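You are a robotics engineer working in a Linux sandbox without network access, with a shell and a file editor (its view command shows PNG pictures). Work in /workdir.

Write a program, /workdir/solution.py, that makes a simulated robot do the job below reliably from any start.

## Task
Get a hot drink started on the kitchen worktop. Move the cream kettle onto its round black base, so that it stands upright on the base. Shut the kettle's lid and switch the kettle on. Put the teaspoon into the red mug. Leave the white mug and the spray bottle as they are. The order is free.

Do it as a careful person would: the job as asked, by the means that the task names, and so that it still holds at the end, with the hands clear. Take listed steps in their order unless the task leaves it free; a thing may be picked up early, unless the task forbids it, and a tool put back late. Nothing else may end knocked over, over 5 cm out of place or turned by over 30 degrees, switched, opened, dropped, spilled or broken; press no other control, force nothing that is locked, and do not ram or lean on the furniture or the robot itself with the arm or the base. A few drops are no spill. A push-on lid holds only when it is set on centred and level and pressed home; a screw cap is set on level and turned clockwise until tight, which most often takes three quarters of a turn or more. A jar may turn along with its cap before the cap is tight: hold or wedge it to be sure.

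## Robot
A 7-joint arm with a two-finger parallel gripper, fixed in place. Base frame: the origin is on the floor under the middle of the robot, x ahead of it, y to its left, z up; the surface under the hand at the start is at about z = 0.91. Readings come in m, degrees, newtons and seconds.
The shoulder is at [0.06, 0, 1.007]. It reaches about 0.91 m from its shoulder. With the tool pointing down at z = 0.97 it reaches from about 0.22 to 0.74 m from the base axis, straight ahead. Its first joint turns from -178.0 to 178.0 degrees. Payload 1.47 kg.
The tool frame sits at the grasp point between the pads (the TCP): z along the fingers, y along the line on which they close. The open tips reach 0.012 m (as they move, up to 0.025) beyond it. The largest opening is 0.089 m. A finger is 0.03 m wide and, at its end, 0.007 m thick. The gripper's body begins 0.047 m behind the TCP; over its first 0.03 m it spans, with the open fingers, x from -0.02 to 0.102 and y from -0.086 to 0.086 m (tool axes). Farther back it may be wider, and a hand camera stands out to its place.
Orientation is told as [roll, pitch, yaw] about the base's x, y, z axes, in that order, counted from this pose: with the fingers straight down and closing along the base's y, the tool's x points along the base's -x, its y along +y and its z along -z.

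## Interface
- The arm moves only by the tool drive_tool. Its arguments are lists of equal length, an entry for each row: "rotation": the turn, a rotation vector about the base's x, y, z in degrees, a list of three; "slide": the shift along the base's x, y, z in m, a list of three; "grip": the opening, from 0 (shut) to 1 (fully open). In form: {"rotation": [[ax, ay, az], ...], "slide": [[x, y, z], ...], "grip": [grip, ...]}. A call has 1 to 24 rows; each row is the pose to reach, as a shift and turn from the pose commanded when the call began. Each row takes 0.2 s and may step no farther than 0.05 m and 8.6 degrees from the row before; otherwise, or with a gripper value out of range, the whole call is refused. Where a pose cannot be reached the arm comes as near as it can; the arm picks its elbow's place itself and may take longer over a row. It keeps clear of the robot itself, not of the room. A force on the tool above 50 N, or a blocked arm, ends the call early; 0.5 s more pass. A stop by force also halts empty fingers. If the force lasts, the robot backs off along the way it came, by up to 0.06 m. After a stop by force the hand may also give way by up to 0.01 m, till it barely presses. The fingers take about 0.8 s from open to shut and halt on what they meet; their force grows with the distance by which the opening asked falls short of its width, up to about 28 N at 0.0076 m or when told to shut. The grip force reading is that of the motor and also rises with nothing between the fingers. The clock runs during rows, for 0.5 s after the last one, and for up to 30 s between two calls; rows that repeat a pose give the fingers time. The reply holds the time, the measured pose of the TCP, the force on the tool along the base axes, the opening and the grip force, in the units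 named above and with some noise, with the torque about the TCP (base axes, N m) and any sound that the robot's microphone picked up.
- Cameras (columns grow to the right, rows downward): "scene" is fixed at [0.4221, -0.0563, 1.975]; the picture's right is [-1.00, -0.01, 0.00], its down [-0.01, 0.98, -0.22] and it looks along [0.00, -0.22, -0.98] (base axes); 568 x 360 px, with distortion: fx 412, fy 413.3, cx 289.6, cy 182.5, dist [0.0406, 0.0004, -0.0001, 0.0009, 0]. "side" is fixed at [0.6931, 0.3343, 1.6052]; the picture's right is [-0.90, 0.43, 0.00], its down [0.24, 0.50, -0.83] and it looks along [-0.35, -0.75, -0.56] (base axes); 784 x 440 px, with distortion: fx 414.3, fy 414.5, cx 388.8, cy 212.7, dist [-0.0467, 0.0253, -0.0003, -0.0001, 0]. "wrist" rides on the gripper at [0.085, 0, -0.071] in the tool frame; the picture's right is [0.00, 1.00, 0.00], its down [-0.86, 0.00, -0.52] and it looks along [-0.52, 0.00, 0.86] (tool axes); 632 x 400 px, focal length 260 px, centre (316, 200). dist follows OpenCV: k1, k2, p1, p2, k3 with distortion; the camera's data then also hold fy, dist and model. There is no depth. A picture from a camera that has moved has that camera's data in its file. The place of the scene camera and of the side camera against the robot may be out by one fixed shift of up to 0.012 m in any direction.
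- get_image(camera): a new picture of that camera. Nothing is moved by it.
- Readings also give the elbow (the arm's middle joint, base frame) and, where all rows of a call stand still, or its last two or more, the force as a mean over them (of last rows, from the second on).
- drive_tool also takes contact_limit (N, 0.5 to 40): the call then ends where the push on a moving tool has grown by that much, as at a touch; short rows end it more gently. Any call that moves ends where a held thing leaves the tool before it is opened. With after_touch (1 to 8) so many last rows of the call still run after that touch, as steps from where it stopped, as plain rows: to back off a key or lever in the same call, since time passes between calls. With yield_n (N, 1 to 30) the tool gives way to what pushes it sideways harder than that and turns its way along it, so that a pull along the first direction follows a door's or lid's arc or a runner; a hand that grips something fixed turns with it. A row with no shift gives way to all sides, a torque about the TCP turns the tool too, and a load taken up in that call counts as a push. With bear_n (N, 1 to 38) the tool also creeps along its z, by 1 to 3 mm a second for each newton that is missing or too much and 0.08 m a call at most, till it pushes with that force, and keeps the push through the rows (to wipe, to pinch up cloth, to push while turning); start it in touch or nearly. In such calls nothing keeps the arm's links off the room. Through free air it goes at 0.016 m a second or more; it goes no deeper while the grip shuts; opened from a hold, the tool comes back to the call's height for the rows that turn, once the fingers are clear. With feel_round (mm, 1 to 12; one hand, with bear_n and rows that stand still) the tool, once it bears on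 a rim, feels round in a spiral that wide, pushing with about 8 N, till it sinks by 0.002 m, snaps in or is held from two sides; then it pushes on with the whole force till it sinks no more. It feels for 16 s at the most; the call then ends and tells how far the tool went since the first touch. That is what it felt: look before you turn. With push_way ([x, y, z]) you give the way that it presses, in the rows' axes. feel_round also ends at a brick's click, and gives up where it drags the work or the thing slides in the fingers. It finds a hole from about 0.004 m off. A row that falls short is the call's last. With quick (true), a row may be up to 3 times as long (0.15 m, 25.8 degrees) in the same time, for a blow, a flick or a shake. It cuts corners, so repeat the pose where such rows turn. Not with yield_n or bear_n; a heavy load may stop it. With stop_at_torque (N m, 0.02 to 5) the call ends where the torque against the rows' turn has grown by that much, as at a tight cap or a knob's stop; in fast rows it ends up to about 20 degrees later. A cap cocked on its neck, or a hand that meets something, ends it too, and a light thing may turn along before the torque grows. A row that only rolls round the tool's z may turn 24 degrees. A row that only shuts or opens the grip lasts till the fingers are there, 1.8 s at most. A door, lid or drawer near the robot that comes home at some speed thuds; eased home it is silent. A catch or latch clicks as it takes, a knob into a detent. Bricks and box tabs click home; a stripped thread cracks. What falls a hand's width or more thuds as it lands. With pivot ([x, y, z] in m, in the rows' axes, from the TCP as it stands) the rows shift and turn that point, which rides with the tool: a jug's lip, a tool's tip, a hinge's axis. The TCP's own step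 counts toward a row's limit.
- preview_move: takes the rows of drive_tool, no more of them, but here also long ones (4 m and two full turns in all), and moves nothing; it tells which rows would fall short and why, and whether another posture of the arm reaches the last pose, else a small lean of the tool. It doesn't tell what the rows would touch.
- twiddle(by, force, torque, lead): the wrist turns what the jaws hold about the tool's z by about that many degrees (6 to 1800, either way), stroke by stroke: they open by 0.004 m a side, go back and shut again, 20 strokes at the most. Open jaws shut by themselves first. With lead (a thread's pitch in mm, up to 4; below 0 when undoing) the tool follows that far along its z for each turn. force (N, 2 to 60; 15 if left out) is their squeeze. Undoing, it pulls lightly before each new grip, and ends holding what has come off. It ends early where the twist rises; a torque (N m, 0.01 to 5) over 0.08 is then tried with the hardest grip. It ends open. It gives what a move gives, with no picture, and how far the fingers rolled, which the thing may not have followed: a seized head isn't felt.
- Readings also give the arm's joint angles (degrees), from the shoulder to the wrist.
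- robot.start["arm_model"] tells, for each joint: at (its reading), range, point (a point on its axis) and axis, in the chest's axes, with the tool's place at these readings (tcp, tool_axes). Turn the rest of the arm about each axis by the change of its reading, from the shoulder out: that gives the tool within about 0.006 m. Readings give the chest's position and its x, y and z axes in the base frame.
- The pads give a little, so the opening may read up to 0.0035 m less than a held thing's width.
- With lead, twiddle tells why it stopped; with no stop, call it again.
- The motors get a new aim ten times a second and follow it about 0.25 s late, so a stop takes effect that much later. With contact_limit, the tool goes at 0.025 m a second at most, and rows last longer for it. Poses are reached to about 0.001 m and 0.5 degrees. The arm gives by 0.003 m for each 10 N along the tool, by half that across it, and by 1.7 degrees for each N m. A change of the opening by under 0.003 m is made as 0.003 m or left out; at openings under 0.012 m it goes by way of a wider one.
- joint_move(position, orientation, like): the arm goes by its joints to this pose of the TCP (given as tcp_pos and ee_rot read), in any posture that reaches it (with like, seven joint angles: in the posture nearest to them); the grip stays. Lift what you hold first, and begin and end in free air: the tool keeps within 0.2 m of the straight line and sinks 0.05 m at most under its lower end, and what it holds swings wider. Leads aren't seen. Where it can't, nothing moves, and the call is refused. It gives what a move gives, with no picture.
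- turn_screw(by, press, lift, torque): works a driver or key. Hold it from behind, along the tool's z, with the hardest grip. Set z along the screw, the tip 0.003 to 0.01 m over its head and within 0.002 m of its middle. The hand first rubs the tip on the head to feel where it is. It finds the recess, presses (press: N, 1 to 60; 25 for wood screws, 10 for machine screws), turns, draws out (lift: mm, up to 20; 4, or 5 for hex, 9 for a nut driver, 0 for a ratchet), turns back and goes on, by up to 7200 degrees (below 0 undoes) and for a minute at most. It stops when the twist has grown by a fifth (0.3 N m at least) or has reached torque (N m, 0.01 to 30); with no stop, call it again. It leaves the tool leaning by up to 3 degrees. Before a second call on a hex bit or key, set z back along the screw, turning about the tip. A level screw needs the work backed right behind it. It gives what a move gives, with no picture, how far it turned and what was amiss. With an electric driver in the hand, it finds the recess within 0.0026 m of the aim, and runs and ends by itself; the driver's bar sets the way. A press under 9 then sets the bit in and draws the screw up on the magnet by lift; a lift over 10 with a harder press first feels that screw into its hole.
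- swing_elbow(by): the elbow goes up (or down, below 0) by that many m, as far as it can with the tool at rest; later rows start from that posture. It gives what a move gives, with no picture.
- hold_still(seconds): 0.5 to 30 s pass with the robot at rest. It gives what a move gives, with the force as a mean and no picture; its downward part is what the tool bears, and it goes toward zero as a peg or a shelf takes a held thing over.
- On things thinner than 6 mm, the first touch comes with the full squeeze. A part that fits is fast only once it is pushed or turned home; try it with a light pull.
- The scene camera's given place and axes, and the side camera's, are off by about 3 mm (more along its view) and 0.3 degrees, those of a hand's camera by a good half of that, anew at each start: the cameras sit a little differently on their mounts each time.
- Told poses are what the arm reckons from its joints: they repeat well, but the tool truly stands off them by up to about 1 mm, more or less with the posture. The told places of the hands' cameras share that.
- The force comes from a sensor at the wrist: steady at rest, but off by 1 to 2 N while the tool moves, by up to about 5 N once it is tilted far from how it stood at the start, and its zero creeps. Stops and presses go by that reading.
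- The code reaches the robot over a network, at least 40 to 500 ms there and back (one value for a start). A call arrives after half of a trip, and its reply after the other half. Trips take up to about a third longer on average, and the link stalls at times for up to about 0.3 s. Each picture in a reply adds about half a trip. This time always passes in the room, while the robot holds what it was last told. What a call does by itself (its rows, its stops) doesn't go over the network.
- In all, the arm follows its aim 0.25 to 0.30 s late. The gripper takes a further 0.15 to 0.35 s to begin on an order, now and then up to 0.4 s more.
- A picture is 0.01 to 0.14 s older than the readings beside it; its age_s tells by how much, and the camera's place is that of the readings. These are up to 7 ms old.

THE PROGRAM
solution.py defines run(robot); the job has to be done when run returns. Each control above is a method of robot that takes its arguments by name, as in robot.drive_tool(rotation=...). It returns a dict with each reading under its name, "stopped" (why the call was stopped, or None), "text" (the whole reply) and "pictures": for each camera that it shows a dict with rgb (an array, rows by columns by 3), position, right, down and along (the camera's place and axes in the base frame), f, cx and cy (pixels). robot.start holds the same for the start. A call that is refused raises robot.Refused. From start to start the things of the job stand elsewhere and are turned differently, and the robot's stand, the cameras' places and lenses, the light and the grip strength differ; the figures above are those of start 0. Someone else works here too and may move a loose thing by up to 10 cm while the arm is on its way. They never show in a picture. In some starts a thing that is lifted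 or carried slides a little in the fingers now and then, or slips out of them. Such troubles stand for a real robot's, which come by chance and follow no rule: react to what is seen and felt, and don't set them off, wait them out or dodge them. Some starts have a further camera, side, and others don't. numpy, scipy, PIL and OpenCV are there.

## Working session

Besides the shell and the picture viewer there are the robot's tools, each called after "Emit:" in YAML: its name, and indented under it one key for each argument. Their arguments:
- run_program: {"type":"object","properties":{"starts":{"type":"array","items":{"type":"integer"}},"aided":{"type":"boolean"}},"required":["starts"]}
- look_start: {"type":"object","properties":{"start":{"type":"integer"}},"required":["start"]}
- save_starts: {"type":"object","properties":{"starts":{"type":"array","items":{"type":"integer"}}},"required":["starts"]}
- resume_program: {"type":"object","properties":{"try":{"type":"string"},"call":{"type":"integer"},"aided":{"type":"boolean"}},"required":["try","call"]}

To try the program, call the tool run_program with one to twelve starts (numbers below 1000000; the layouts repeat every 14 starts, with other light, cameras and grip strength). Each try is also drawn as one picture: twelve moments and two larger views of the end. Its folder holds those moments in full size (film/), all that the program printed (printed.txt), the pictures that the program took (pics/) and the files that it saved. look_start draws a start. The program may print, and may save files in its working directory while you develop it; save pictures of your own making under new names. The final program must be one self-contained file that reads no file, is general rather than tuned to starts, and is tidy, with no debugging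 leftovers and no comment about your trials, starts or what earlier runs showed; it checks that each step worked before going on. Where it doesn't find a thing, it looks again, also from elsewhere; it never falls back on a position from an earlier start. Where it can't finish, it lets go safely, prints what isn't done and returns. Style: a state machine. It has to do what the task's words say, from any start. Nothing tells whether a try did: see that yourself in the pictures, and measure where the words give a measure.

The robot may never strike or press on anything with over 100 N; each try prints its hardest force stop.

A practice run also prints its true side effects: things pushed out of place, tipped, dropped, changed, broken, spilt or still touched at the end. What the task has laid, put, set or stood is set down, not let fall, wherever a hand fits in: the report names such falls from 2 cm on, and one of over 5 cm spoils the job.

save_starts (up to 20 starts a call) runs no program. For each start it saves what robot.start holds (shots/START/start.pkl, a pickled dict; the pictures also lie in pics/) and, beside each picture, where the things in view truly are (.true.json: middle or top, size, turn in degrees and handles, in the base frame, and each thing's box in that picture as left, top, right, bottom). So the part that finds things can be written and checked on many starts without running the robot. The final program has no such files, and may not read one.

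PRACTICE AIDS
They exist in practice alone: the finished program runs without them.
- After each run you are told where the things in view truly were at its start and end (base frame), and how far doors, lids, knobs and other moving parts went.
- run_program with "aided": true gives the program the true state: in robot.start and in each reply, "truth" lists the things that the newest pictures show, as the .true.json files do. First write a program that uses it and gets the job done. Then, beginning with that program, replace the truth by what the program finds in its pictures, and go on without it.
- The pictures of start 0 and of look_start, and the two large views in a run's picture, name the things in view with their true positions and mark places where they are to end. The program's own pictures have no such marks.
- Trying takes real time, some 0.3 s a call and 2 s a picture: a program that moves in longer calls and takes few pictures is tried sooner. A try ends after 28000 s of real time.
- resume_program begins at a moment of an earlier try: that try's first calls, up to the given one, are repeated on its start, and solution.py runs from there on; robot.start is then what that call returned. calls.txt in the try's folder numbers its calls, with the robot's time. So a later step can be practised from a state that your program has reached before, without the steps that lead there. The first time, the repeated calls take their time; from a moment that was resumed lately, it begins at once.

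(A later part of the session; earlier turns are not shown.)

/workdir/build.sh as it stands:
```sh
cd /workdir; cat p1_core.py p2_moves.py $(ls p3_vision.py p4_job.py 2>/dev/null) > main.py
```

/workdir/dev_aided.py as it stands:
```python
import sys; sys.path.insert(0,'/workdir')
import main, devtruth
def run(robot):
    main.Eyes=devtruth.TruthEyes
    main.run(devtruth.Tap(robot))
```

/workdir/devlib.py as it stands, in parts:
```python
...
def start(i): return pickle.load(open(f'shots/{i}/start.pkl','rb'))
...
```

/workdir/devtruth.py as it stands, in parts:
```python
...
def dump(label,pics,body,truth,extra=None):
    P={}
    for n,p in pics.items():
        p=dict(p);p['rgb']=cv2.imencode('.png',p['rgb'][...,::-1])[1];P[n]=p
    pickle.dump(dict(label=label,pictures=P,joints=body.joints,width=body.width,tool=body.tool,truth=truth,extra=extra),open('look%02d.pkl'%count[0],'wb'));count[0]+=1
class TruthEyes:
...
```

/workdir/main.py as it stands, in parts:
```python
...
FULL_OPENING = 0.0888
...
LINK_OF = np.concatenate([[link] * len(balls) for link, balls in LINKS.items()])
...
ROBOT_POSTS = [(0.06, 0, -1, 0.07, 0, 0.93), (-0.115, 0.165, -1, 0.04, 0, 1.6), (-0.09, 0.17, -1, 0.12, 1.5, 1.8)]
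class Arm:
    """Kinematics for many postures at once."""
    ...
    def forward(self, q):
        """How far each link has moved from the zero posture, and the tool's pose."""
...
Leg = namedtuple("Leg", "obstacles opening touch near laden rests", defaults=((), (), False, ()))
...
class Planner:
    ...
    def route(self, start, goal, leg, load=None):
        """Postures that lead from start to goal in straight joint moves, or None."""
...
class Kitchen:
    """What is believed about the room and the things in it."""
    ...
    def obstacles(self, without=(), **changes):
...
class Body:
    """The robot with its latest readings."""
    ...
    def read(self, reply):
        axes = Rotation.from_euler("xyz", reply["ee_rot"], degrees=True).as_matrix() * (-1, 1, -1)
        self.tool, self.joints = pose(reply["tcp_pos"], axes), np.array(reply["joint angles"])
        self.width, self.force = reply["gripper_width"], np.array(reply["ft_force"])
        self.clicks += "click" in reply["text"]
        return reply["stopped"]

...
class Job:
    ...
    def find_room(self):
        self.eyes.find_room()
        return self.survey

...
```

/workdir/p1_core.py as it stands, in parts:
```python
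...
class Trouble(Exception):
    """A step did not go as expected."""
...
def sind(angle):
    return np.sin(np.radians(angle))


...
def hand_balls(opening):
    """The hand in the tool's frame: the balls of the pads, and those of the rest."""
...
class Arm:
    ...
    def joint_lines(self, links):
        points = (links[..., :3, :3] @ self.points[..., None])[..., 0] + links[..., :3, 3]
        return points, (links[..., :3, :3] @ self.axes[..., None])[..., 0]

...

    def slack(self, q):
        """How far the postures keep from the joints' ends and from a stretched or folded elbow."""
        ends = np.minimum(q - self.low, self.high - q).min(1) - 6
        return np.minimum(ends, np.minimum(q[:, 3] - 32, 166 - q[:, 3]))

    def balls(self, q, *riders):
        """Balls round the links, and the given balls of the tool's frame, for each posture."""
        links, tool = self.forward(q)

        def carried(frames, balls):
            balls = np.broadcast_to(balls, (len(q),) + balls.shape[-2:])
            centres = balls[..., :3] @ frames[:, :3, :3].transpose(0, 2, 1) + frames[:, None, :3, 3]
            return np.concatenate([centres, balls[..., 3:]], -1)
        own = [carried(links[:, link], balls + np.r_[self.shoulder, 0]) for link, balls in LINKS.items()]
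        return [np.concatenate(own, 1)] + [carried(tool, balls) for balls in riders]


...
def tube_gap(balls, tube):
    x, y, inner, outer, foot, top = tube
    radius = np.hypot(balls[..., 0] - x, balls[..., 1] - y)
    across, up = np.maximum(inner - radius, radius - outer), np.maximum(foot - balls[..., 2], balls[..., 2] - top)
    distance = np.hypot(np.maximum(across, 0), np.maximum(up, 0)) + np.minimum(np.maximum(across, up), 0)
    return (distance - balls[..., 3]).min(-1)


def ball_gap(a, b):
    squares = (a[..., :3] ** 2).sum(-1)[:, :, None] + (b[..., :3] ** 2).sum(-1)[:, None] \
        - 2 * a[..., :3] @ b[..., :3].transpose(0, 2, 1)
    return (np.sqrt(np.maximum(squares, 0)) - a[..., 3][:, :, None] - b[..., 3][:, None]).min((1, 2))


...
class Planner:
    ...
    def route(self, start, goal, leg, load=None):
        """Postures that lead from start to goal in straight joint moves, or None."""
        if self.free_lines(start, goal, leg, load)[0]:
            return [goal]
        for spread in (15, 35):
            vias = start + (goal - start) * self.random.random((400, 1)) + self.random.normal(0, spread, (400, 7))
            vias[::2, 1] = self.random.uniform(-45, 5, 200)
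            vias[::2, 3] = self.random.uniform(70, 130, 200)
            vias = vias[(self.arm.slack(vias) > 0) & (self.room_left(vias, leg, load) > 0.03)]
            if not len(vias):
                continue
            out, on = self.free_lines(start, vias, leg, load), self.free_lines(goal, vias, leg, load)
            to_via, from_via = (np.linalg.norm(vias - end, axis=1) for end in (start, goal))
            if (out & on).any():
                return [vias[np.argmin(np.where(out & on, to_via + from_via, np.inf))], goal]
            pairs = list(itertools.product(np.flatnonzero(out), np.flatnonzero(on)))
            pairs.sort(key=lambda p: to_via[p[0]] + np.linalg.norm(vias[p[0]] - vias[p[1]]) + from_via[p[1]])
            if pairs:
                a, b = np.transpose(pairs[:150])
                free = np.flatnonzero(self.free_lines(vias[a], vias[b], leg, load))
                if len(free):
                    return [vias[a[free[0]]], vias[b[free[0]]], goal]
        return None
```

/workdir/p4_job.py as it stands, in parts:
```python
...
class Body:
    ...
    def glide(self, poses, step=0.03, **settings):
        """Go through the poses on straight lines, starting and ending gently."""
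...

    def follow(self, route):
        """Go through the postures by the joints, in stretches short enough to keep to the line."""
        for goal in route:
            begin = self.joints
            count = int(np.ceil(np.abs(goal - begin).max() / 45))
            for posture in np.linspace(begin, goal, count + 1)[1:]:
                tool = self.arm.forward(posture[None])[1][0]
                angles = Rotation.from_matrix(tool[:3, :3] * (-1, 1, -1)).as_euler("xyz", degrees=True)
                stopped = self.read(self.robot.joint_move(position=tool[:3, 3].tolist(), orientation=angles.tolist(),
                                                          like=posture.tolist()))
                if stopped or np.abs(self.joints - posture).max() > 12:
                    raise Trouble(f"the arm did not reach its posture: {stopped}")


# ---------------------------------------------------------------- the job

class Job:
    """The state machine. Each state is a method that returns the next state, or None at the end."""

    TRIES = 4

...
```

```bash
cd /workdir && cat > t10.py <<'E'
from t9 import *
import pickle,glob
log=pickle.load(open(glob.glob('runs/010_start0/**/log.pkl',recursive=True)[0],'rb'));A=Arm(start(0))
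log.append((np.array([-14.9,-32,-5.3,88.5,-32.3,120.3,104.3]),np.array([21.6,-49.6,-9.7,109.4,-64,113,81.5]),None,'',0))
rows=[]
for a,b,c,s,t in log:
    q=np.linspace(a,b,15);L,pads,rest=A.balls(q,*hand_balls(FULL_OPENING));al=np.concatenate([L,pads,rest],1)
    m=tube_gap(al,(-0.115,0.165,-1,0.03,0,1.6)).min();h=tube_gap(al,ROBOT_POSTS[2]).min();self1=ball_gap(np.concatenate([pads,rest],1),L[:,LINK_OF<5]).min();cam=ball_gap(rest,L[:,LINK_OF==4]).min()
    rows.append((c is None,m,h,self1,cam,q[:,5].max(),q[:,3].max(),q[:,1].min(),0 if c is None else np.abs(c-b).max()))
    if c is None or np.abs(c-b).max()>4: print(a.round(),b.round(),None if c is None else (c-b).round(),np.round(rows[-1][1:5],3))
R=np.array(rows,float);ok=R[R[:,0]==0];print(np.sort(ok[:,1:5],0)[:8]);print(np.sort(ok[:,5:7],0)[-5:],np.sort(ok[:,7])[:9],np.percentile(ok[:,8],[50,90,100]))
print(ok[np.argsort(-ok[:,5])[:12]])
E
python3 t10.py
```

```text
[-42.  21.  70.  92.   9.  74.  92.] [-74.  -3.  53.  77.  -6.  81. 130.] [ 7.  0. -7. -0. -0.  0.  0.] [0.15  0.175 0.05  0.05 ]
[-42. -19.  62. 122.  12. 116. 125.] [-33.   6.  73. 111.  32.  78. 121.] [ 4. -0. -4. -0.  0.  1. -0.] [0.08  0.155 0.05  0.05 ]
[-29.   6.  69. 111.  32.  79. 120.] [-39.   4.  39.  89.  37.  70. 144.] [-5. -0.  5.  0. -0. -1.  0.] [0.149 0.185 0.05  0.05 ]
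[-63. -13.  12. 108.  49.  78. 107.] [-69.   2. -15.  99.  11.  44.  84.] [-8. -0.  8.  0. -0.  0.  0.] [0.121 0.163 0.05  0.05 ]
[-22. -40. -47. 138.  31.  -6.  44.] [-40.  -7. -46. 122.   5.  -7.  35.] [-4.  1.  5. -0.  7.  0. -6.] [0.05  0.156 0.05  0.05 ]
[-11.   6. -67. 117.   6.   3.  20.] [  4.   2. -74. 134.  -9.   4.   0.] [-8. -0.  8. -0. -0.  0. -0.] [0.11  0.195 0.05  0.05 ]
[-40. -20. -42. 131.   5. -23.  60.] [ -2. -59. -47. 114. -27.  -4.  47.] [-81.  55.  18. -26. -43. -60. 101.] [0.034 0.154 0.05  0.05 ]
[-83.  -4. -29.  88. -70. -64. 148.] [-120.  -34.   -5.   96.  -92.  -48.  118.] [ 4. -0. -1.  0. -2.  2.  0.] [0.051 0.057 0.05  0.05 ]
[ -55.  -23.   61.   95. -143.  -67.  120.] [ -72.   13.   74.   84. -142.  -45.  143.] [ 3. -3. -6.  1.  6. -1. -5.] [0.081 0.106 0.049 0.049]
[ -18.   14.   40.  129. -148.  -60.   75.] [ -57.   -1.   60.  102. -159.  -32.   63.] [ 6.  0. -5. -0. -2.  0.  2.] [0.135 0.181 0.05  0.05 ]
[ -51.   -1.   55.  102. -161.  -32.   65.] [ -76.  -22.   71.   78. -156.   -8.   77.] [ 1.  0. -2.  1.  8.  0. -9.] [0.106 0.11  0.05  0.05 ]
[ -76.  -55.   72.   47. -132.    0.   66.] [-110.  -37.   37.   48. -122.  -28.   90.] [ 1. -1. -2.  2.  4.  0. -4.] [0.061 0.079 0.05  0.05 ]
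[-110.  -38.   35.   50. -118.  -28.   86.] [ -74.  -45.   61.   43. -129.  -57.  116.] [ 0. -1. -4.  2.  5. -0. -2.] [0.054 0.078 0.05  0.05 ]
[ -74.  -47.   58.   45. -124.  -58.  114.] [ -87.  -35.   59.   84. -143.  -54.  137.] [-3. -2. -1. -0.  5. -2. -3.] [0.049 0.074 0.05  0.05 ]
[ -27.  -36.  -22.   97. -146.   19.  120.] [  -9.  -25.   12.  119. -153.    2.   92.] [ 4.  0. -3.  1.  4.  1. -5.] [0.043 0.084 0.05  0.05 ]
[  -6.  -25.    9.  121. -149.    4.   87.] [  -5.  -47.  -12.  151. -133.    7.  115.] [ 3. -1. -2.  1.  4.  2. -5.] [0.045 0.121 0.05  0.05 ]
[  -2.  -48.  -14.  152. -130.    8.  110.] [   0.  -56.    0.  161. -153.   -6.  114.] [ 0. -1. -2.  1.  6.  0. -8.] [0.038 0.179 0.05  0.05 ]
[   1.  -56.   -2.  162. -147.   -6.  107.] [ -16.  -30.    4.  148. -144.   -9.  110.] [-0. -0. -1.  1.  5.  0. -7.] [0.037 0.159 0.05  0.05 ]
[ -16.  -30.    3.  149. -139.   -9.  104.] [   9.  -42.   -0.  122. -147.  -12.  112.] [ -3.  -1.  -2.   4.  21.  -1. -22.] [0.053 0.116 0.05  0.05 ]
[  -4.  -26.   -3.   70. -108.  -27.  169.] [ 24. -40. -35.  89. -84. -12. 143.] [-37.  14.   6.  -6.   7. -22.  20.] [0.061 0.05  0.05  0.05 ]
[-13. -26. -29.  83. -77. -34. 163.] [-27. -21.   9.  97. -86. -14. 138.] [ 1. -0. -0.  1.  5.  0. -5.] [0.08  0.091 0.05  0.05 ]
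[ 22. -29. -66.  86.  -2.  88.  92.] [ 36. -60. -51.  70.  21.  93.  95.] [-12.  18. -19.  -3.  26.  11. -13.] [0.07  0.206 0.05  0.05 ]
[ 42. -45. -26. 129.  36.  62. 129.] [ 55. -53. -59. 108.  31.  60. 106.] [-22.  25.   0.  -3.  29.  19. -16.] [0.085 0.213 0.05  0.05 ]
[-11. -45. -66.  63. -72. 125.  97.] [ -6. -23. -37.  52. -95. 137. 108.] [-4.  1. -1. -1.  4. -2. -0.] [0.048 0.077 0.05  0.05 ]
[-19. -38. -74.  72. -74. 105. 119.] [ -19.  -37.  -55.  103. -106.  126.  151.] [-31.  17.  12.  -0.  19. -21.   2.] [0.06  0.143 0.05  0.05 ]
[-50. -20. -43. 103. -87. 105. 153.] [ -38.   -2.  -30.  126. -118.  106.  149.] None [0.064 0.123 0.05  0.05 ]
[ -22.  -20.  -24.   86. -121.  129.  141.] [ -3.   3. -53.  58. -87.  92. 165.] [-12.  -0.  13.  -0.  -1.   1.  -0.] [0.099 0.108 0.05  0.05 ]
[ -15.  -11.  -60.   93. -116.   92.  143.] [  -3.  -44.  -59.  114. -119.  110.  156.] [-14.  14.   2.  -1.  13. -14.   5.] [0.048 0.168 0.05  0.05 ]
[ -21.  -13.  -73.   88. -127.   57.  124.] [ -15.  -13.  -63.  118. -156.   89.  101.] [-77.   8.  71.  -1.   8.  -6.   9.] [0.106 0.149 0.05  0.05 ]
[ -92.   -5.    8.  117. -147.   83.  110.] [ -60.    1.  -18.  116. -155.  110.  134.] [-28.  -0.  28.   0.  -1.   0.  -0.] [0.146 0.169 0.05  0.05 ]
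[ -88.    1.   10.  116. -156.  110.  133.] [ -62.   -0.   -7.  133. -165.  104.  159.] [-20.  -0.  20.   0.   0.  -0.   0.] [0.156 0.194 0.05  0.05 ]
[ -38.    6.  -28.  119. -163.   68.  149.] [ -71.    7.  -15.   92. -148.   80.  145.] [ 4.  0. -4. -0.  0.  0.  1.] [0.157 0.209 0.05  0.05 ]
[ -76.   -9.  -29.   90. -132.   52.  168.] [-115.    2.    6.   69. -100.   79.  154.] [ 19.  -0. -20.   0.   1.  -1.   0.] [0.091 0.106 0.05  0.05 ]
[-104.   19.  -24.   55.  -85.   64.  138.] [-77.   6.  12.  53. -95.  49. 123.] [ 4.  0. -5. -0.  1. -0. -0.] [0.157 0.178 0.05  0.05 ]
[-73.   7.   7.  53. -94.  49. 122.] [-86.  14.   6.  40. -79.  55.  92.] [ 3. -0. -6.  0.  3. -1. -0.] [0.157 0.188 0.05  0.05 ]
[-83.  14.   0.  41. -76.  54.  92.] [ -93.   22.   10.   37. -101.   80.   94.] [ 2. -0. -5.  1.  3. -1.  0.] [0.157 0.192 0.05  0.05 ]
[-11.  17.  15.  42. -84. 129.  35.] [  9.   4.   1.  42. -93. 104.  54.] [-13.   0.  15.  -0.  -2.   1.  -0.] [0.105 0.131 0.05  0.05 ]
[  17.   -8.   -2.   56. -117.   95.   44.] [ 39.  10.  32.  38. -77.  98.  33.] [ 4.  0. -5. -1.  1. -0. -0.] [0.085 0.081 0.05  0.05 ]
[ 43.  10.  26.  37. -76.  98.  32.] [  61.   17.    7.   33. -114.  130.   -4.] [-2. -1.  4.  2. -1.  1.  1.] [0.081 0.08  0.05  0.05 ]
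[  59.   16.   11.   35. -116.  131.   -3.] [  34.   12.   -7.   57. -137.  149.  -42.] None [0.082 0.091 0.039 0.039]
[ 58.   8.   8.  42. -78. 136.   7.] [ 93. -28. -17.  47. -94.  97. -10.] [-6.  1. -1. -0.  6. -3. -0.] [0.085 0.036 0.05  0.05 ]
[ 88. -26. -18.  47. -88.  94. -10.] [103. -12. -57.  33. -59. 107.  -0.] [ 5. -2.  2. -0. -7.  2.  1.] [0.108 0.127 0.05  0.05 ]
[ 91. -38. -61.  34. -48. 146.  32.] [ 59.  -0. -73.  54. -59. 129.  36.] [-4.  0.  3. -0.  1. -0. -0.] [0.087 0.142 0.044 0.044]
[ 31. -17. -45.  64. -23. 112. -44.] [ 41.   4. -61. 102. -58.  81. -35.] [-7. -1.  8. -0. -1.  1.  0.] [0.08  0.142 0.05  0.05 ]
[-102.   19.   36.   74.   -2.  153.  -79.] [-73.  -5.  66.  89. -40. 121. -60.] [ 7.  1. -6. -0. -0.  1.  1.] [0.144 0.178 0.029 0.029]
[-63. -33.  76.  82. -78.  97. -26.] [ -88.  -37.   68.  105. -114.  109.  -59.] [ -54.  -11.   19.  -43.  199. -197.  176.] [0.065 0.086 0.05  0.05 ]
[-118.  -43.   72.   34.  119.  -79.   94.] [-121.  -64.   52.   44.   82.  -54.  119.] None [0.154 0.152 0.035 0.035]
[-112.  -27.   26.   90.  101.  -82.   72.] [-93. -55.  50. 106.  76. -61.  38.] None [0.1   0.079 0.029 0.029]
[-88. -22.  29. 131. 135. -33. 101.] [-102.   -2.   42.   92.  136.    6.   85.] [ 6.  0. -6. -0. -1. -0.  0.] [0.109 0.148 0.05  0.05 ]
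[-96.  -2.  36.  92. 135.   5.  85.] [-111.    2.   40.  101.  100.  -27.  104.] [ 16.  -0. -16.  -1.   2.   1.  -2.] [0.153 0.196 0.05  0.05 ]
[-95.   2.  24. 100. 102. -26. 102.] [-75. -28.  45. 136. 138. -21.  74.] [ 1.  0.  1.  1. -5. -0.  6.] [0.093 0.148 0.05  0.05 ]
[-35.   1.  58.  77. 162.   7.  63.] [-21.   6.  54.  63. 166. -24.  45.] [-5.  0.  6.  1. -4.  0.  3.] [0.139 0.153 0.05  0.05 ]
[  8. -13.  15.  84. 142. -60.   4.] [ 26.  -2.   2.  97. 152. -42.  -4.] [-12.   0.  11.  -0.   1.  -0.  -1.] [0.086 0.09  0.05  0.05 ]
[ 25. -40. -22.  70. 120. -44.  10.] [-10. -63. -60.  52. 147. -34.  32.] [ 1. -1.  3.  0. -5. -1.  2.] [0.029 0.135 0.05  0.05 ]
[ -9. -65. -57.  52. 142. -35.  34.] [ 15. -52. -72.  45. 128. -59.  51.] [-1.  1. -3.  0.  4.  1. -1.] [0.028 0.24  0.05  0.05 ]
[-15. -32. -64.  76. 121. -31.  75.] [-15. -18. -75.  38. 128. -47.  96.] [ 2. -2.  5.  1. -8. -2.  3.] [0.07  0.056 0.05  0.05 ]
[-48.  -3. -45.  52. 112. -49.  36.] [-58.  23. -39.  36. 145. -60.  32.] [-0. -2.  4.  2. -5.  0.  2.] [0.139 0.088 0.05  0.05 ]
[-48.  23. -31.  36. 135. -60.  27.] [-77.  -4.  -1.  34. 141. -42.   4.] [ 20.  -0. -14.   0.  -7.  -1.   2.] [0.134 0.07  0.05  0.05 ]
[-33.   5. -49.  73.  75. -82.  24.] [-36.  17.  -9. 111.  50. -71.  53.] [-47.   7.  57.  -3.  -8. -11. -15.] [0.154 0.185 0.03  0.03 ]
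[-123.   22.   44.   49.   69.  -18.   73.] [-104.   20.   15.   83.   38.  -56.   53.] [-17.   4.  26.  -2.  -4.  -4. -10.] [0.157 0.231 0.05  0.05 ]
[-111.   -9.   29.  105.   33.  -48.   20.] [-105.  -29.   59.   66.   57.  -12.    7.] [-0. -1. -2.  2. -7.  0. 10.] [0.13  0.099 0.05  0.05 ]
[-105.  -30.   57.   68.   49.  -12.   17.] [-82. -63.  47.  76.  89. -11. -23.] [ 13.  20.  23.  -7. -12. -22. -21.] [0.063 0.097 0.05  0.05 ]
[-82. -37.  77.  45.  45. -45. -19.] [-110.   -8.   73.   37.   52.  -38.  -32.] [-1. -2. -7.  3.  3.  2.  6.] [0.089 0.066 0.05  0.05 ]
[-108.  -19.   56.   71.   70.  -56.  -39.] [-71. -29.  56.  89.  49. -44. -60.] [ 57.  21. -25.  -6. -10. -16. -30.] [0.088 0.093 0.05  0.05 ]
[-14.  -8.  31.  83.  39. -61. -90.] [-25.  17.  40.  55.   9. -53. -62.] [ 2. -1. -4.  0.  1.  0.  1.] [0.116 0.116 0.05  0.05 ]
[-22.  16.  35.  55.  11. -53. -61.] [-45.   7.   7.  42.  51. -75. -55.] [-9. -0. 12.  0. -3. -1. -1.] [0.141 0.18  0.04  0.04 ]
[-36. -26. -21.  67.  33. -21. -18.] [  3.   2.  13. 105.  25. -55. -13.] [-7.  0.  6. -0. -0. -0.  0.] [0.076 0.042 0.05  0.05 ]
[ 52. -20.   1.  73.  23. -44.  59.] [ 41.   3.   6.  77.  45. -17.  69.] [ 6. -0. -8.  2. -7. -0.  9.] [0.085 0.056 0.05  0.05 ]
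[ 47.   2.  -2.  79.  38. -17.  78.] [ 15.   2.  29.  98.  45. -52. 116.] [ 28.  -1. -30.   1.  -0.   1.   1.] [0.085 0.127 0.05  0.05 ]
[ 59.  10. -20.  64.  54. -43. 103.] [ 90.   5. -58.  81.  27. -44.  97.] [-4. -0.  5. -0.  1. -0. -1.] [0.084 0.131 0.05  0.05 ]
[ 85.   4. -53.  80.  27. -45.  96.] [120.  19. -22. 110.  41. -12.  71.] [-1.  1.  3. -2.  9. -1. -9.] [0.028 0.127 0.05  0.05 ]
[107.   9. -15. 143.  36.  44. 120.] [104.   3. -25. 156.  74.  60. 121.] [-8. -0.  8.  0. -0. -1.  0.] [0.073 0.155 0.05  0.05 ]
[ 70.   0. -30. 157. 124.  75.  73.] [ 84.   2. -19. 158. 100.  67.  94.] [-5. -0.  5.  0.  0. -0. -0.] [0.093 0.159 0.05  0.05 ]
[ 69.  20.  17. 128.  84.  80.  96.] [ 59.  -4. -20. 109.  92. 100.  57.] [-8.  0.  8.  0.  0.  0.  0.] [0.076 0.165 0.05  0.05 ]
[ 54. -27. -17. 118.  65.  84.  39.] [ 72.   7.  -8. 108. 103. 101.  77.] None [0.085 0.139 0.05  0.05 ]
[ 82.  -3.   8.  82.  36. 121.  10.] [119.  19. -16.  97.  66. 113. -25.] [-4. -0.  5. -0. -1. -1.  0.] [0.025 0.043 0.05  0.05 ]
[-15. -26.  -2.  89. -63.  27. -85.] [  8. -62. -24.  82. -76.  -6. -50.] [-98.  68. -50. -28.  61. -64.  96.] [0.04  0.045 0.05  0.05 ]
[-62. -14. -36.  95. 100.  12.  16.] [-99.   4. -50.  99. 107. -19.  35.] [ 7.  1. -8.  0.  1.  1. -0.] [0.076 0.111 0.05  0.05 ]
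[-91.   4. -58.  99. 108. -18.  35.] [-109.   -3.  -53.  120.   71.  -14.   48.] [ 7. -0. -6. -1.  3. -0. -3.] [0.047 0.115 0.05  0.05 ]
[-84.   6. -52.  93.  70.  -7.  41.] [-94.  -2. -21.  68. 103. -14.  67.] [ 14.  -0. -13.  -0.   0.  -1.  -1.] [0.112 0.089 0.05  0.05 ]
[-15. -32.  -5.  88. -32. 120. 104.] [ 22. -50. -10. 109. -64. 113.  82.] None [0.052 0.066 0.05  0.05 ]
[[0.021 0.036 0.019 0.019]
 [0.025 0.04  0.029 0.029]
 [0.026 0.041 0.029 0.029]
 [0.027 0.042 0.029 0.029]
 [0.028 0.043 0.029 0.029]
 [0.028 0.043 0.03  0.03 ]
 [0.028 0.043 0.03  0.03 ]
 [0.029 0.043 0.03  0.03 ]]
[[145.148 160.903]
 [145.7   161.6  ]
 [146.158 162.   ]
 [152.7   162.469]
 [152.766 162.5  ]] [-64.6   -63.215 -62.528 -61.98  -61.7   -61.514 -61.026 -60.5   -59.567] [  2.514   9.484 198.72 ]
[[  0.      0.157   0.189   0.03    0.03  152.766  76.7     1.3     3.127]
 [  0.      0.144   0.178   0.029   0.029 152.7    89.33   -4.758   7.253]
 [  0.      0.112   0.147   0.044   0.044 146.158  33.406 -38.536   1.022]
 [  0.      0.087   0.142   0.044   0.044 145.7    53.828 -38.5     4.2  ]
 [  0.      0.065   0.048   0.044   0.044 145.148  78.3   -20.1     3.89 ]
 [  0.      0.061   0.136   0.045   0.045 144.185 116.1   -37.2     0.683]
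 [  0.      0.076   0.129   0.045   0.045 144.155 118.407 -20.3     1.398]
 [  0.      0.086   0.153   0.045   0.045 144.1    99.8   -14.929   0.433]
 [  0.      0.095   0.172   0.046   0.046 143.5   118.4   -12.1     3.523]
 [  0.      0.085   0.073   0.048   0.048 141.091  51.1   -21.3     1.568]
 [  0.      0.14    0.158   0.049   0.049 140.6    37.502  11.3     1.654]
 [  0.      0.157   0.211   0.049   0.049 140.542 104.66    2.708   3.191]]
```

```bash
cd /workdir && cp $(find runs/010_start0 -name log.pkl) v/log1.pkl && cat > solution.py <<'E'
import sys; sys.path.insert(0,'/workdir')
import main, devtruth, pickle
from main import *
def run(robot):
    b=Body(devtruth.Tap(robot,False));K=Kitchen();E=devtruth.TruthEyes(b,K);E.find_room();leg=Leg(K.obstacles(),FULL_OPENING)
    log=[];P=b.planner;robot=b.robot.r
    main.ROBOT_POSTS[1]=(-0.115, 0.165, -1, 0.015, 0, 1.6)
    old=pickle.load(open('/workdir/v/log1.pkl','rb'))
    T=[np.array([21.6,-49.6,-9.7,109.4,-64,113,81.5])]+[l[1] for l in old if l[2] is None or (np.abs(l[2]-l[1]).max()>15 and abs(l[1][1])>4)]
    for n,goal in enumerate(T):
        r=P.route(b.joints,goal,leg)
        if not r: print('no route',n);continue
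        bad=0
        for g in r:
            for q in np.linspace(b.joints,g,int(np.abs(g-b.joints).max()/15)+2)[1:]:
                t=b.arm.forward(q[None])[1][0];a=Rotation.from_matrix(t[:3,:3]*(-1,1,-1)).as_euler('xyz',degrees=True);q0=b.joints
                try:
                    o=robot.joint_move(position=t[:3,3].tolist(),orientation=a.tolist(),like=q.tolist());b.read(o);log.append((q0,q,b.joints,o['stopped'],o['time_s'],o['elbow']))
                    bad=np.abs(b.joints-q).max()>15
                except robot.Refused as e: log.append((q0,q,None,str(e),None,None));bad=1
                if bad: break
            if bad: break
        print(n,'BAD' if bad else 'ok ',goal.round(),q.round(),None if log[-1][2] is None else (log[-1][2]-q).round(),t[:3,3].round(2))
    pickle.dump(log,open('log.pkl','wb'));print(len(log))
E
```

```text
(no output)
```

Emit:
run_program:
  starts: [0]
  aided: true

```text
start 0: the program ran to its end; ended at 172 s after 132 calls; force stops 0; side effects: none; picture: runs/011_start0/film.png
truly, at the start (base frame, m): kettle middle [0.495, -0.493, 1.008], turned 148.0 degrees; kettle base top [0.298, -0.63, 0.927], turned -66.0 degrees; kettle lid middle [0.476, -0.482, 1.166], turned to 81.9 degrees (shut 0.0, open 82.0); kettle switch middle [0.526, -0.398, 0.932], turned to -0.0 degrees (shut 0.0, open 14.0); teaspoon middle [0.376, -0.107, 0.917], turned -165.0 degrees; mug middle [0.596, -0.154, 0.957], turned -46.0 degrees; tea bag middle [0.284, -0.241, 0.915]; mug middle [0.424, -0.254, 0.957], turned -95.0 degrees
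truly, at the end (base frame, m): kettle middle [0.495, -0.493, 1.008], turned 148.0 degrees; kettle base top [0.298, -0.63, 0.927], turned -66.0 degrees; kettle lid middle [0.476, -0.482, 1.166], turned to 81.9 degrees (shut 0.0, open 82.0); kettle switch middle [0.526, -0.398, 0.932], turned to -0.0 degrees (shut 0.0, open 14.0); teaspoon middle [0.376, -0.107, 0.917], turned -165.0 degrees; mug middle [0.596, -0.154, 0.957], turned -46.0 degrees
truly, parts that move: kettle lid turns from 0 (shut) to 82 (open) degrees: 81.9 at the start, 81.9 to 81.9 on the way, 81.9 at the end; kettle switch turns from 0 (shut) to 14 (open) degrees: -0 at the start, -0 to -0 on the way, -0 at the end; left door of the right tea cupboard turns from 0 (shut) to 100 (open) degrees: 0 at the start, 0 to 0 on the way, 0 at the end; right door of the right tea cupboard turns from 0 (shut) to 100 (open) degrees: 0 at the start, 0 to 0 on the way, 0 at the end; right door of the middle tea cupboard turns from 0 (shut) to 100 (open) degrees: 0 at the start, 0 to 0 on the way, 0 at the end; top drawer slides from 0 (shut) to 475 (open) mm: 0 at the start, 0 to 0 on the way, 0 at the end; microwave door turns from 0 (shut) to 100 (open) degrees: 0 at the start, 0 to 0 on the way, 0 at the end; second socket switch turns from -7 (shut) to 7 (open) degrees: 7 at the start, 7 to 7 on the way, 7 at the end
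 1.33]
3 ok  [ 24. -40. -35.  89. -84. -12. 143.] [ 24. -40. -35.  89. -84. -12. 143.] [-1. -0.  0.  2.  6. -0. -5.] [ 0.34 -0.15  1.68]
4 ok  [ 36. -60. -51.  70.  21.  93.  95.] [ 36. -60. -51.  70.  21.  93.  95.] [-1.  1. -1.  0.  2.  0. -1.] [ 0.2  -0.29  1.48]
5 BAD [ 55. -53. -59. 108.  31.  60. 106.] [ 42. -57. -54.  83.  25.  82.  98.] [-10.  14.  -9.  -2.  18.   9. -10.] [ 0.32 -0.25  1.45]
6 ok  [ -19.  -37.  -55.  103. -106.  126.  151.] [ -19.  -37.  -55.  103. -106.  126.  151.] [-2.  2.  0. -0.  3. -2.  0.] [-0.28 -0.32  1.31]
7 BAD [ -38.   -2.  -30.  126. -118.  106.  149.] [ -32.  -13.  -38.  118. -113.  112.  150.] [-24.   3.  21.  -0.   4.  -5.   2.] [-0.08 -0.44  1.34]
8 ok  [ -15.  -13.  -63.  118. -156.   89.  101.] [ -15.  -13.  -63.  118. -156.   89.  101.] [-2.  1.  2. -0.  1. -0.  1.] [-0.01 -0.55  1.4 ]
9 ok  [  9.   4.   1.  42. -93. 104.  54.] [  9.   4.   1.  42. -93. 104.  54.] [ 12.   0. -14.  -0.   3.  -1.  -0.] [ 0.37 -0.21  1.61]
10 ok  [  34.   12.   -7.   57. -137.  149.  -42.] [  34.   12.   -7.   57. -137.  149.  -42.] [ 2. -0. -3.  0.  1. -0.  1.] [ 0.29 -0.01  1.55]
11 BAD [ -88.  -37.   68.  105. -114.  109.  -59.] [   9.    1.    8.   68. -131.  140.  -45.] [ 20.   0. -21.  -0.   1.  -0.   0.] [ 0.27 -0.11  1.57]
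12 ok  [-121.  -64.   52.   44.   82.  -54.  119.] [-121.  -64.   52.   44.   82.  -54.  119.] [ 1.  1.  2. -1. -2. -1. -1.] [0.35 0.36 1.63]
13 ok  [-93. -55.  50. 106.  76. -61.  38.] [-93. -55.  50. 106.  76. -61.  38.] [ 8.  8.  2. -1. -7. -9. -4.] [ 0.26 -0.03  1.59]
14 BAD [-77.  -4.  -1.  34. 141. -42.   4.] [-77.  -4.  -1.  34. 141. -42.   4.] [ 15.   0. -11.  -1.  -5.  -1.   2.] [-0.01 -0.37  1.67]
15 ok  [-36.  17.  -9. 111.  50. -71.  53.] [-36.  17.  -9. 111.  50. -71.  53.] [-1.  0.  1. -0. -0. -0. -0.] [ 0.33 -0.53  1.26]
16 ok  [-104.   20.   15.   83.   38.  -56.   53.] [-104.   20.   15.   83.   38.  -56.   53.] [ 3. -0. -3.  0.  1.  0.  1.] [-0.13 -0.61  1.42]
17 BAD [-82. -63.  47.  76.  89. -11. -23.] [-82. -63.  47.  76.  89. -11. -23.] [ 16.  28.  33.  -9. -18. -29. -28.] [0.37 0.27 1.68]
18 ok  [-71. -29.  56.  89.  49. -44. -60.] [-71. -29.  56.  89.  49. -44. -60.] [ 0. -0. -0.  0.  0.  0. -0.] [ 0.42 -0.01  1.67]
19 BAD [ 72.   7.  -8. 108. 103. 101.  77.] [ 43.   0.   5. 105.  92.  72.  50.] [-21.  -0.  21.   0.  -0.  -0.   0.] [0.27 0.55 1.25]
20 ok  [  8. -62. -24.  82. -76.  -6. -50.] [  8. -62. -24.  82. -76.  -6. -50.] [-0. -0. -0.  0. -1. -0.  1.] [-0.06 -0.18  1.76]
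132
```

```bash
cd /workdir && head -3 runs/011_start0/printed.txt; cat > t10.py <<'E'
from t9 import *
import pickle,glob
log=pickle.load(open(glob.glob('runs/011_start0/**/log.pkl',recursive=True)[0],'rb'));A=Arm(start(0))
ds=[]
for a,b,c,s,t,e in log:
    Lb=A.balls(b[None])[0];eb=A.joint_lines(A.forward(b[None])[0])[0][0,3]
    m=tube_gap(Lb,(-0.115,0.165,-1,0.03,0,1.6))[0]
    if c is None: print('None',a.round(),b.round(),eb,m);continue
    d=np.linalg.norm(A.balls(c[None])[0]-Lb,axis=-1).max();ds.append(d)
    if d>0.012: print(b.round(),(c-b).round(),'%.3f'%d,eb,np.array(e),'mast %.3f'%m)
print(np.percentile(ds,[50,80,90]));print(np.diff([l[4] for l in log if l[4]])[:20])
E
python3 t10.py
```

```text
layout (np.float64(0.0), 0)
0 ok  [ 22. -50. -10. 109. -64. 113.  82.] [ 22. -50. -10. 109. -64. 113.  82.] [-2.  0.  0.  0.  1. -1. -0.] [ 0.23 -0.24  1.33]
1 ok  [ -2. -59. -47. 114. -27.  -4.  47.] [ -2. -59. -47. 114. -27.  -4.  47.] [ 0. -0.  0.  0.  2. -0. -2.] [ 0.11 -0.45  1.52]
[   9.  -42.   -0.  122. -147.  -12.  112.] [ -1.  -1.  -2.   3.  14.  -0. -15.] 0.026 [-0.094 -0.025  1.26 ] [-0.098 -0.024  1.258] mast 0.054
[  16.  -41.  -18.  107. -109.  -12.  120.] [ 1. -1. -1.  2.  8.  1. -9.] 0.016 [-0.085 -0.058  1.26 ] [-0.088 -0.061  1.258] mast 0.059
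[ 42. -57. -54.  83.  25.  82.  98.] [-10.  14.  -9.  -2.  18.   9. -10.] 0.074 [-0.082 -0.184  1.193] [-0.07  -0.137  1.237] mast 0.085
[ 27. -43. -63.  83.  29.  95.  94.] [-3.  4. -2. -0.  5.  2. -3.] 0.023 [-0.079 -0.123  1.239] [-0.071 -0.109  1.251] mast 0.072
[ 22. -42. -62.  85.  14.  98. 101.] [-8. 10. -3. -1. 11.  3. -8.] 0.053 [-0.087 -0.109  1.241] [-0.062 -0.079  1.267] mast 0.066
[ 17. -41. -61.  87.  -1. 101. 107.] [-7.  8. -2. -0.  8.  1. -7.] 0.043 [-0.093 -0.094  1.244] [-0.071 -0.071  1.265] mast 0.060
[  7. -40. -59.  92. -31. 108. 119.] [-3.  3. -0.  0.  3. -2. -3.] 0.018 [-0.101 -0.064  1.249] [-0.092 -0.054  1.257] mast 0.054
[  2. -39. -58.  94. -46. 112. 126.] [-4.  3. -0.  0.  3. -3. -2.] 0.018 [-0.103 -0.049  1.251] [-0.093 -0.039  1.26 ] mast 0.053
[ -4. -39. -57.  97. -61. 115. 132.] [-4.  3. -0.  0.  3. -3. -2.] 0.019 [-0.104 -0.034  1.253] [-0.091 -0.026  1.262] mast 0.054
[ -9. -38. -56.  99. -76. 119. 138.] [-3.  3. -0.  0.  3. -3. -1.] 0.017 [-0.103 -0.02   1.255] [-0.091 -0.013  1.263] mast 0.056
[-14. -38. -55. 101. -91. 122. 145.] [-3.  3.  0. -0.  3. -3.  0.] 0.015 [-0.101 -0.005  1.257] [-0.09   0.     1.264] mast 0.060
[ -19.  -37.  -55.  103. -106.  126.  151.] [-2.  2.  0. -0.  3. -2.  0.] 0.013 [-0.097  0.008  1.259] [-0.087  0.011  1.266] mast 0.063
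[ -32.  -13.  -38.  118. -113.  112.  150.] [-24.   3.  21.  -0.   4.  -5.   2.] 0.035 [ 0.023 -0.015  1.302] [ 0.046 -0.007  1.304] mast 0.120
[   4.    1.  -11.   56. -104.  100.   62.] [ 10.  -0. -10.   0.  -0.   0.  -0.] 0.013 [ 0.115 -0.006  1.299] [ 0.114 -0.006  1.3  ] mast 0.110
[  9.   4.   1.  42. -93. 104.  54.] [ 12.   0. -14.  -0.   3.  -1.  -0.] 0.015 [0.133 0.012 1.295] [0.133 0.015 1.295] mast 0.105
[   9.    1.    8.   68. -131.  140.  -45.] [ 20.   0. -21.  -0.   1.  -0.   0.] 0.026 [0.117 0.016 1.299] [0.117 0.018 1.299] mast 0.105
[-107.  -59.   52.   74.   78.  -58.   78.] [  7.   8.   9.  -1. -11.  -9.  -4.] 0.046 [0.168 0.212 1.186] [0.143 0.199 1.212] mast 0.135
[-102.  -58.   51.   85.   77.  -59.   65.] [ 7.  8.  6. -0. -9. -8. -3.] 0.044 [0.149 0.216 1.192] [0.123 0.2   1.218] mast 0.123
[-98. -56.  50.  95.  77. -60.  52.] [ 7.  7.  4. -1. -7. -8. -4.] 0.041 [0.131 0.218 1.197] [0.107 0.201 1.222] mast 0.112
[-93. -55.  50. 106.  76. -61.  38.] [ 8.  8.  2. -1. -7. -9. -4.] 0.048 [0.112 0.218 1.203] [0.085 0.195 1.23 ] mast 0.100
[-79. -13.   9.  48. 126. -47.  10.] [10.  0. -5.  1. -7. -2.  2.] 0.013 [0.066 0.015 1.304] [0.059 0.014 1.304] mast 0.116
[-77.  -4.  -1.  34. 141. -42.   4.] [ 15.   0. -11.  -1.  -5.  -1.   2.] 0.019 [ 0.066 -0.031  1.303] [ 0.065 -0.033  1.303] mast 0.134
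[-86. -49.  41.  77.  80. -18. -10.] [ 10.   8.   6.  -3.  -3.  -9. -12.] 0.047 [0.079 0.197 1.23 ] [0.056 0.171 1.251] mast 0.061
[-82. -63.  47.  76.  89. -11. -23.] [ 16.  28.  33.  -9. -18. -29. -28.] 0.140 [0.066 0.246 1.174] [0.043 0.165 1.254] mast 0.063
[ 29.  -3.  11. 103.  86.  57.  36.] [-11.  -0.  11.  -0.   1.   0.  -0.] 0.014 [0.084 0.025 1.302] [0.083 0.028 1.302] mast 0.088
[ 43.   0.   5. 105.  92.  72.  50.] [-21.  -0.  21.   0.  -0.  -0.   0.] 0.026 [0.096 0.04  1.3  ] [0.096 0.039 1.3  ] mast 0.085
[0.005 0.012 0.023]
[1.1 1.1 0.9 1.1 1.1 1.4 1.1 1.1 1.1 1.1 1.1 1.9 1.1 1.9 1.1 1.2 1.1 1.1 1.1 1.1]
```

```bash
cd /workdir
python3 - <<'E'
s=open('/workdir/p1_core.py').read()
old=s[s.index("    def slack(self"):s.index("    def balls(self")]
new='''    def slack(self, q):
        """How far the postures keep from the joints' ends and from an elbow that is stretched, folded or low."""
        ends = np.minimum(q - self.low, self.high - q).min(1) - 6
        swing = np.abs(sind(q[:, 1]) * sind(q[:, 2]))
        return np.min([ends, q[:, 3] - 32, 166 - q[:, 3], 2 * (q[:, 1] + 48), 80 * (0.52 - swing)], 0)

'''
s=s.replace(old,new)
s=s.replace("vias[::2, 1] = self.random.uniform(-45, 5, 200)","vias[::2, 1] = self.random.uniform(-35, 5, 200)")
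open('/workdir/p1_core.py','w').write(s)
s=open('/workdir/p4_job.py').read()
old=s[s.index("    def follow(self"):s.index("# ---------------------------------------------------------------- the job")]
new='''    def follow(self, route):
        """Go through the postures by the joints, in stretches so short that the arm keeps to the plan."""
        for goal in route:
            count = int(np.ceil(np.abs(goal - self.joints).max() / 18))
            for posture in np.linspace(self.joints, goal, count + 1)[1:]:
                tool = self.arm.forward(posture[None])[1][0]
                angles = Rotation.from_matrix(tool[:3, :3] * (-1, 1, -1)).as_euler("xyz", degrees=True)
                try:
                    stopped = self.read(self.robot.joint_move(position=tool[:3, 3].tolist(), orientation=angles.tolist(),
                                                              like=posture.tolist()))
                except self.robot.Refused:
                    stopped = self.glide([tool])
                if stopped:
                    raise Trouble(f"a move was stopped: {stopped}")
                planned, reached = self.arm.balls(np.array([posture, self.joints]))[0]
                if np.linalg.norm(planned - reached, axis=1).max() > 0.06:
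                    raise Trouble("the arm took another posture")


'''
s=s.replace(old,new)
open('/workdir/p4_job.py','w').write(s)
s=open('/workdir/devtruth.py').read()
s=s.replace("                if s.v:\n","                if s.v and not (name=='joint_move' and not o['stopped'] and np.abs(np.subtract(o['joint angles'],k['like'])).max()<8):\n")
open('/workdir/devtruth.py','w').write(s)
E
sh build.sh; cp dev_aided.py solution.py
```

```text
(no output)
```

Emit:
run_program:
  starts: [0]
  aided: true

```text
start 0: the program crashed; ended at 19 s after 21 calls; force stops 0; side effects: none; picture: runs/012_start0/film.png
truly, at the start (base frame, m): kettle middle [0.495, -0.493, 1.008], turned 148.0 degrees; kettle base top [0.298, -0.63, 0.927], turned -66.0 degrees; kettle lid middle [0.476, -0.482, 1.166], turned to 81.9 degrees (shut 0.0, open 82.0); kettle switch middle [0.526, -0.398, 0.932], turned to -0.0 degrees (shut 0.0, open 14.0); teaspoon middle [0.376, -0.107, 0.917], turned -165.0 degrees; mug middle [0.596, -0.154, 0.957], turned -46.0 degrees; tea bag middle [0.284, -0.241, 0.915]; mug middle [0.424, -0.254, 0.957], turned -95.0 degrees
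truly, at the end (base frame, m): kettle middle [0.495, -0.493, 1.008], turned 148.0 degrees; kettle base top [0.298, -0.63, 0.927], turned -66.0 degrees; kettle lid middle [0.476, -0.482, 1.166], turned to 81.9 degrees (shut 0.0, open 82.0); kettle switch middle [0.526, -0.398, 0.932], turned to -0.0 degrees (shut 0.0, open 14.0); teaspoon middle [0.376, -0.107, 0.917], turned -165.0 degrees; mug middle [0.596, -0.154, 0.957], turned -46.0 degrees; socket switch middle [0.596, -0.646, 1.167], turned to -7.0 degrees (shut -7.0, open 7.0); second socket switch middle [0.575, -0.667, 1.167], turned to 7.0 degrees (shut -7.0, open 7.0); spray bottle trigger middle [0.705, -0.37, 1.135], turned to -0.0 degrees (shut 0.0, open 20.0); mug middle [0.424, -0.254, 0.957], turned -95.0 degrees; spray bottle middle [0.679, -0.396, 1.045], turned -135.0 degrees; kettle base middle [0.298, -0.63, 0.921], turned -66.0 degrees; tea bag middle [0.284, -0.241, 0.915]
truly, parts that move: kettle lid turns from 0 (shut) to 82 (open) degrees: 81.9 at the start, 81.9 to 81.9 on the way, 81.9 at the end; kettle switch turns from 0 (shut) to 14 (open) degrees: -0 at the start, -0 to -0 on the way, -0 at the end; spray bottle trigger turns from 0 (shut) to 20 (open) degrees: -0 at the start, -0 to -0 on the way, -0 at the end; socket switch turns from -7 (shut) to 7 (open) degrees: -7 at the start, -7 to -7 on the way, -7 at the end; second socket switch turns from -7 (shut) to 7 (open) degrees: 7 at the start, 7 to 7 on the way, 7 at the end
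find room
layout (np.float64(0.0), 0)
survey
decide
tip lid
   #12 drive3 t9 p[0.402, -0.055, 1.397] F[1, -3, -2] w0.0000   K[0.522, -0.51]/0.91/0 l82 s-0
Traceback (most recent call last):
  File "solution.py", line 5, in run
    main.run(devtruth.Tap(robot))
    ~~~~~~~~^^^^^^^^^^^^^^^^^^^^^
  File "/workdir/main.py", line 1010, in run
    Job(robot).run()
    ~~~~~~~~~~~~~~^^
  File "/workdir/main.py", line 751, in run
    state = state()
  File "/workdir/main.py", line 860, in tip_lid
    plan = self.reach(lambda: lid_nudges(self.kitchen), "kettle")
  File "/workdir/main.py", line 810, in reach
    self.eyes.look(focus)
    ~~~~~~~~~~~~~~^^^^^^^
  File "/workdir/devtruth.py", line 73, in look
    s.take(T);dump(focus,pics,s.body,T,dict(held=held))
    ~~~~~~^^^
  File "/workdir/devtruth.py", line 60, in take
    d=decode(T,s.k.room,s.k.places);s.k.lid=d.pop('lid',s.k.lid);s.k.switch=d.pop('switch',s.k.switch);d.pop('ktilt',0);d.pop('spoonz',0)
  File "/workdir/devtruth.py", line 27, in decode
    elif 'bottle' in n: out['bottle']=standing(*t['centre'][:2],t['yaw'])
                                                                ~^^^^^^^
KeyError: 'yaw'
```

```bash
cd /workdir && sed -i "s/elif 'bottle' in n:/elif n=='spray bottle':/" devtruth.py
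```

```text
(no output)
```

Emit:
run_program:
  starts: [0]
  aided: true

```text
start 0: the program ran to its end; ended at 115 s after 85 calls; force stops 0; side effects: none; picture: runs/013_start0/film.png
truly, at the start (base frame, m): kettle middle [0.495, -0.493, 1.008], turned 148.0 degrees; kettle base top [0.298, -0.63, 0.927], turned -66.0 degrees; kettle lid middle [0.476, -0.482, 1.166], turned to 81.9 degrees (shut 0.0, open 82.0); kettle switch middle [0.526, -0.398, 0.932], turned to -0.0 degrees (shut 0.0, open 14.0); teaspoon middle [0.376, -0.107, 0.917], turned -165.0 degrees; mug middle [0.596, -0.154, 0.957], turned -46.0 degrees; tea bag middle [0.284, -0.241, 0.915]; mug middle [0.424, -0.254, 0.957], turned -95.0 degrees
truly, at the end (base frame, m): kettle middle [0.268, -0.612, 1.024], turned 156.0 degrees; kettle lid middle [0.294, -0.623, 1.125], turned to -0.0 degrees (shut 0.0, open 82.0); kettle switch middle [0.285, -0.514, 0.948], turned to 0.0 degrees (shut 0.0, open 14.0); teaspoon middle [0.379, -0.105, 0.917], turned -165.0 degrees; mug middle [0.596, -0.154, 0.957], turned -46.0 degrees; mug middle [0.424, -0.254, 0.957], turned -95.0 degrees; tea bag middle [0.284, -0.241, 0.915]; top drawer middle [0.317, -0.428, 0.787], slid to 0.0 (shut 0.0, open 0.475); spray bottle middle [0.679, -0.396, 1.045], turned -135.0 degrees; spray bottle trigger middle [0.705, -0.37, 1.135], turned to -0.0 degrees (shut 0.0, open 20.0)
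truly, parts that move: kettle lid turns from 0 (shut) to 82 (open) degrees: 81.9 at the start, -0 to 81.9 on the way, -0 at the end; kettle switch turns from 0 (shut) to 14 (open) degrees: -0 at the start, -0 to -0 on the way, 0 at the end; spray bottle trigger turns from 0 (shut) to 20 (open) degrees: -0 at the start, -0 to -0 on the way, -0 at the end; socket switch turns from -7 (shut) to 7 (open) degrees: -7 at the start, -7 to -7 on the way, -7 at the end; second socket switch turns from -7 (shut) to 7 (open) degrees: 7 at the start, 7 to 7 on the way, 7 at the end; top drawer slides from 0 (shut) to 475 (open) mm: 0 at the start, 0 to 0 on the way, 0 at the end; second drawer slides from 0 (shut) to 475 (open) mm: 0 at the start, 0 to 0 on the way, 0 at the end; microwave door turns from 0 (shut) to 100 (open) degrees: 0 at the start, 0 to 0 on the way, 0 at the end
p[0.509, -0.475, 1.201] F[1, -3, -2] w0.0000   K[0.521, -0.509]/0.91/0 l-0 s0
decide
lift kettle
   #42 drive3 t52 p[0.51, -0.476, 1.202] F[1, -3, -2] w0.0561   K[0.521, -0.509]/0.91/0 l-0 s0
   #51 drive7 t64 p[0.415, -0.442, 1.056] F[0, -4, -2] w0.0561   K[0.521, -0.509]/0.91/0 l-0 s0
   #52 hold_ t66 p[0.415, -0.442, 1.057] F[0, -4, -2] w0.0561  
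   #53 drive3 t67 p[0.414, -0.441, 1.056] F[-1, -1, -2] w0.0255   K[0.517, -0.506]/0.909/0 l-0 s0
   #54 drive8 t70 p[0.416, -0.443, 1.096] F[0, -4, -16] w0.0272   K[0.524, -0.497]/0.944/5 l-0 s-0
   #55 hold_ t72 p[0.415, -0.443, 1.096] F[0, -4, -16] w0.0272  
   #56 drive1 t72 p[0.414, -0.442, 1.096] F[0, -4, -16] w0.0275   K[0.522, -0.494]/0.941/5 l-0 s0
carry kettle
   MOVED kettle 0.015
   #60 drive20 t79 p[0.193, -0.564, 1.096] F[0, -4, -16] w0.0279   K[0.297, -0.619]/0.932/7 l-0 s-0
   MOVED kettle 0.258
set kettle down
   #64 drive3 t81 p[0.192, -0.564, 1.085] F[0, -4, -16] w0.0279   K[0.296, -0.619]/0.922/6 l-0 s0
   #65 drive24 t86 p[0.192, -0.564, 1.072] F[1, -4, -12] w0.0255 stopped in row 19: the force on the tool changed by as much as was asked; the commanded pose now lies on the row's line, as far along as the tool got  K[0.296, -0.627]/0.924/3 l-0 s0
   #66 drive3 t89 p[0.191, -0.562, 1.068] F[0, -4, -2] w0.0561   K[0.297, -0.625]/0.926/0 l-0 s0
   #67 drive6 t90 p[0.215, -0.502, 1.092] F[0, -4, -2] w0.0561   K[0.297, -0.625]/0.926/0 l-0 s0
inspect kettle
   #68 drive3 t93 p[0.215, -0.502, 1.092] F[0, -4, -2] w0.0887   K[0.297, -0.625]/0.926/0 l-0 s0
decide
take spoon
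   #74 drive3 t98 p[0.348, -0.414, 1.146] F[0, -3, -2] w0.0299   K[0.297, -0.625]/0.926/0 l-0 s0
   #81 drive5 t107 p[0.403, -0.1, 0.953] F[-1, 0, 0] w0.0299   K[0.297, -0.625]/0.926/0 l-0 s0
   #82 drive4 t108 p[0.403, -0.1, 0.942] F[-1, 0, 0] w0.0299   K[0.297, -0.625]/0.926/0 l-0 s0
   #83 drive15 t111 p[0.403, -0.1, 0.938] F[-1, 0, 0] w0.0299 stopped in row 10: the force on the tool changed by as much as was asked; the commanded pose now lies on the row's line, as far along as the tool got  K[0.297, -0.625]/0.926/0 l-0 s0
   #84 drive3 t114 p[0.403, -0.099, 0.938] F[-1, -1, 2] w0.0082   K[0.297, -0.625]/0.926/0 l-0 s0
   #85 drive8 t115 p[0.402, -0.1, 0.982] F[-1, 0, 0] w0.0000 stopped in row 7: the held thing left the tool; the commanded pose is now the measured one  K[0.297, -0.625]/0.926/0 l-0 s0
  trouble: a move was stopped: stopped in row 7: the held thing left the tool; the commanded pose is now the measured one
recover
```

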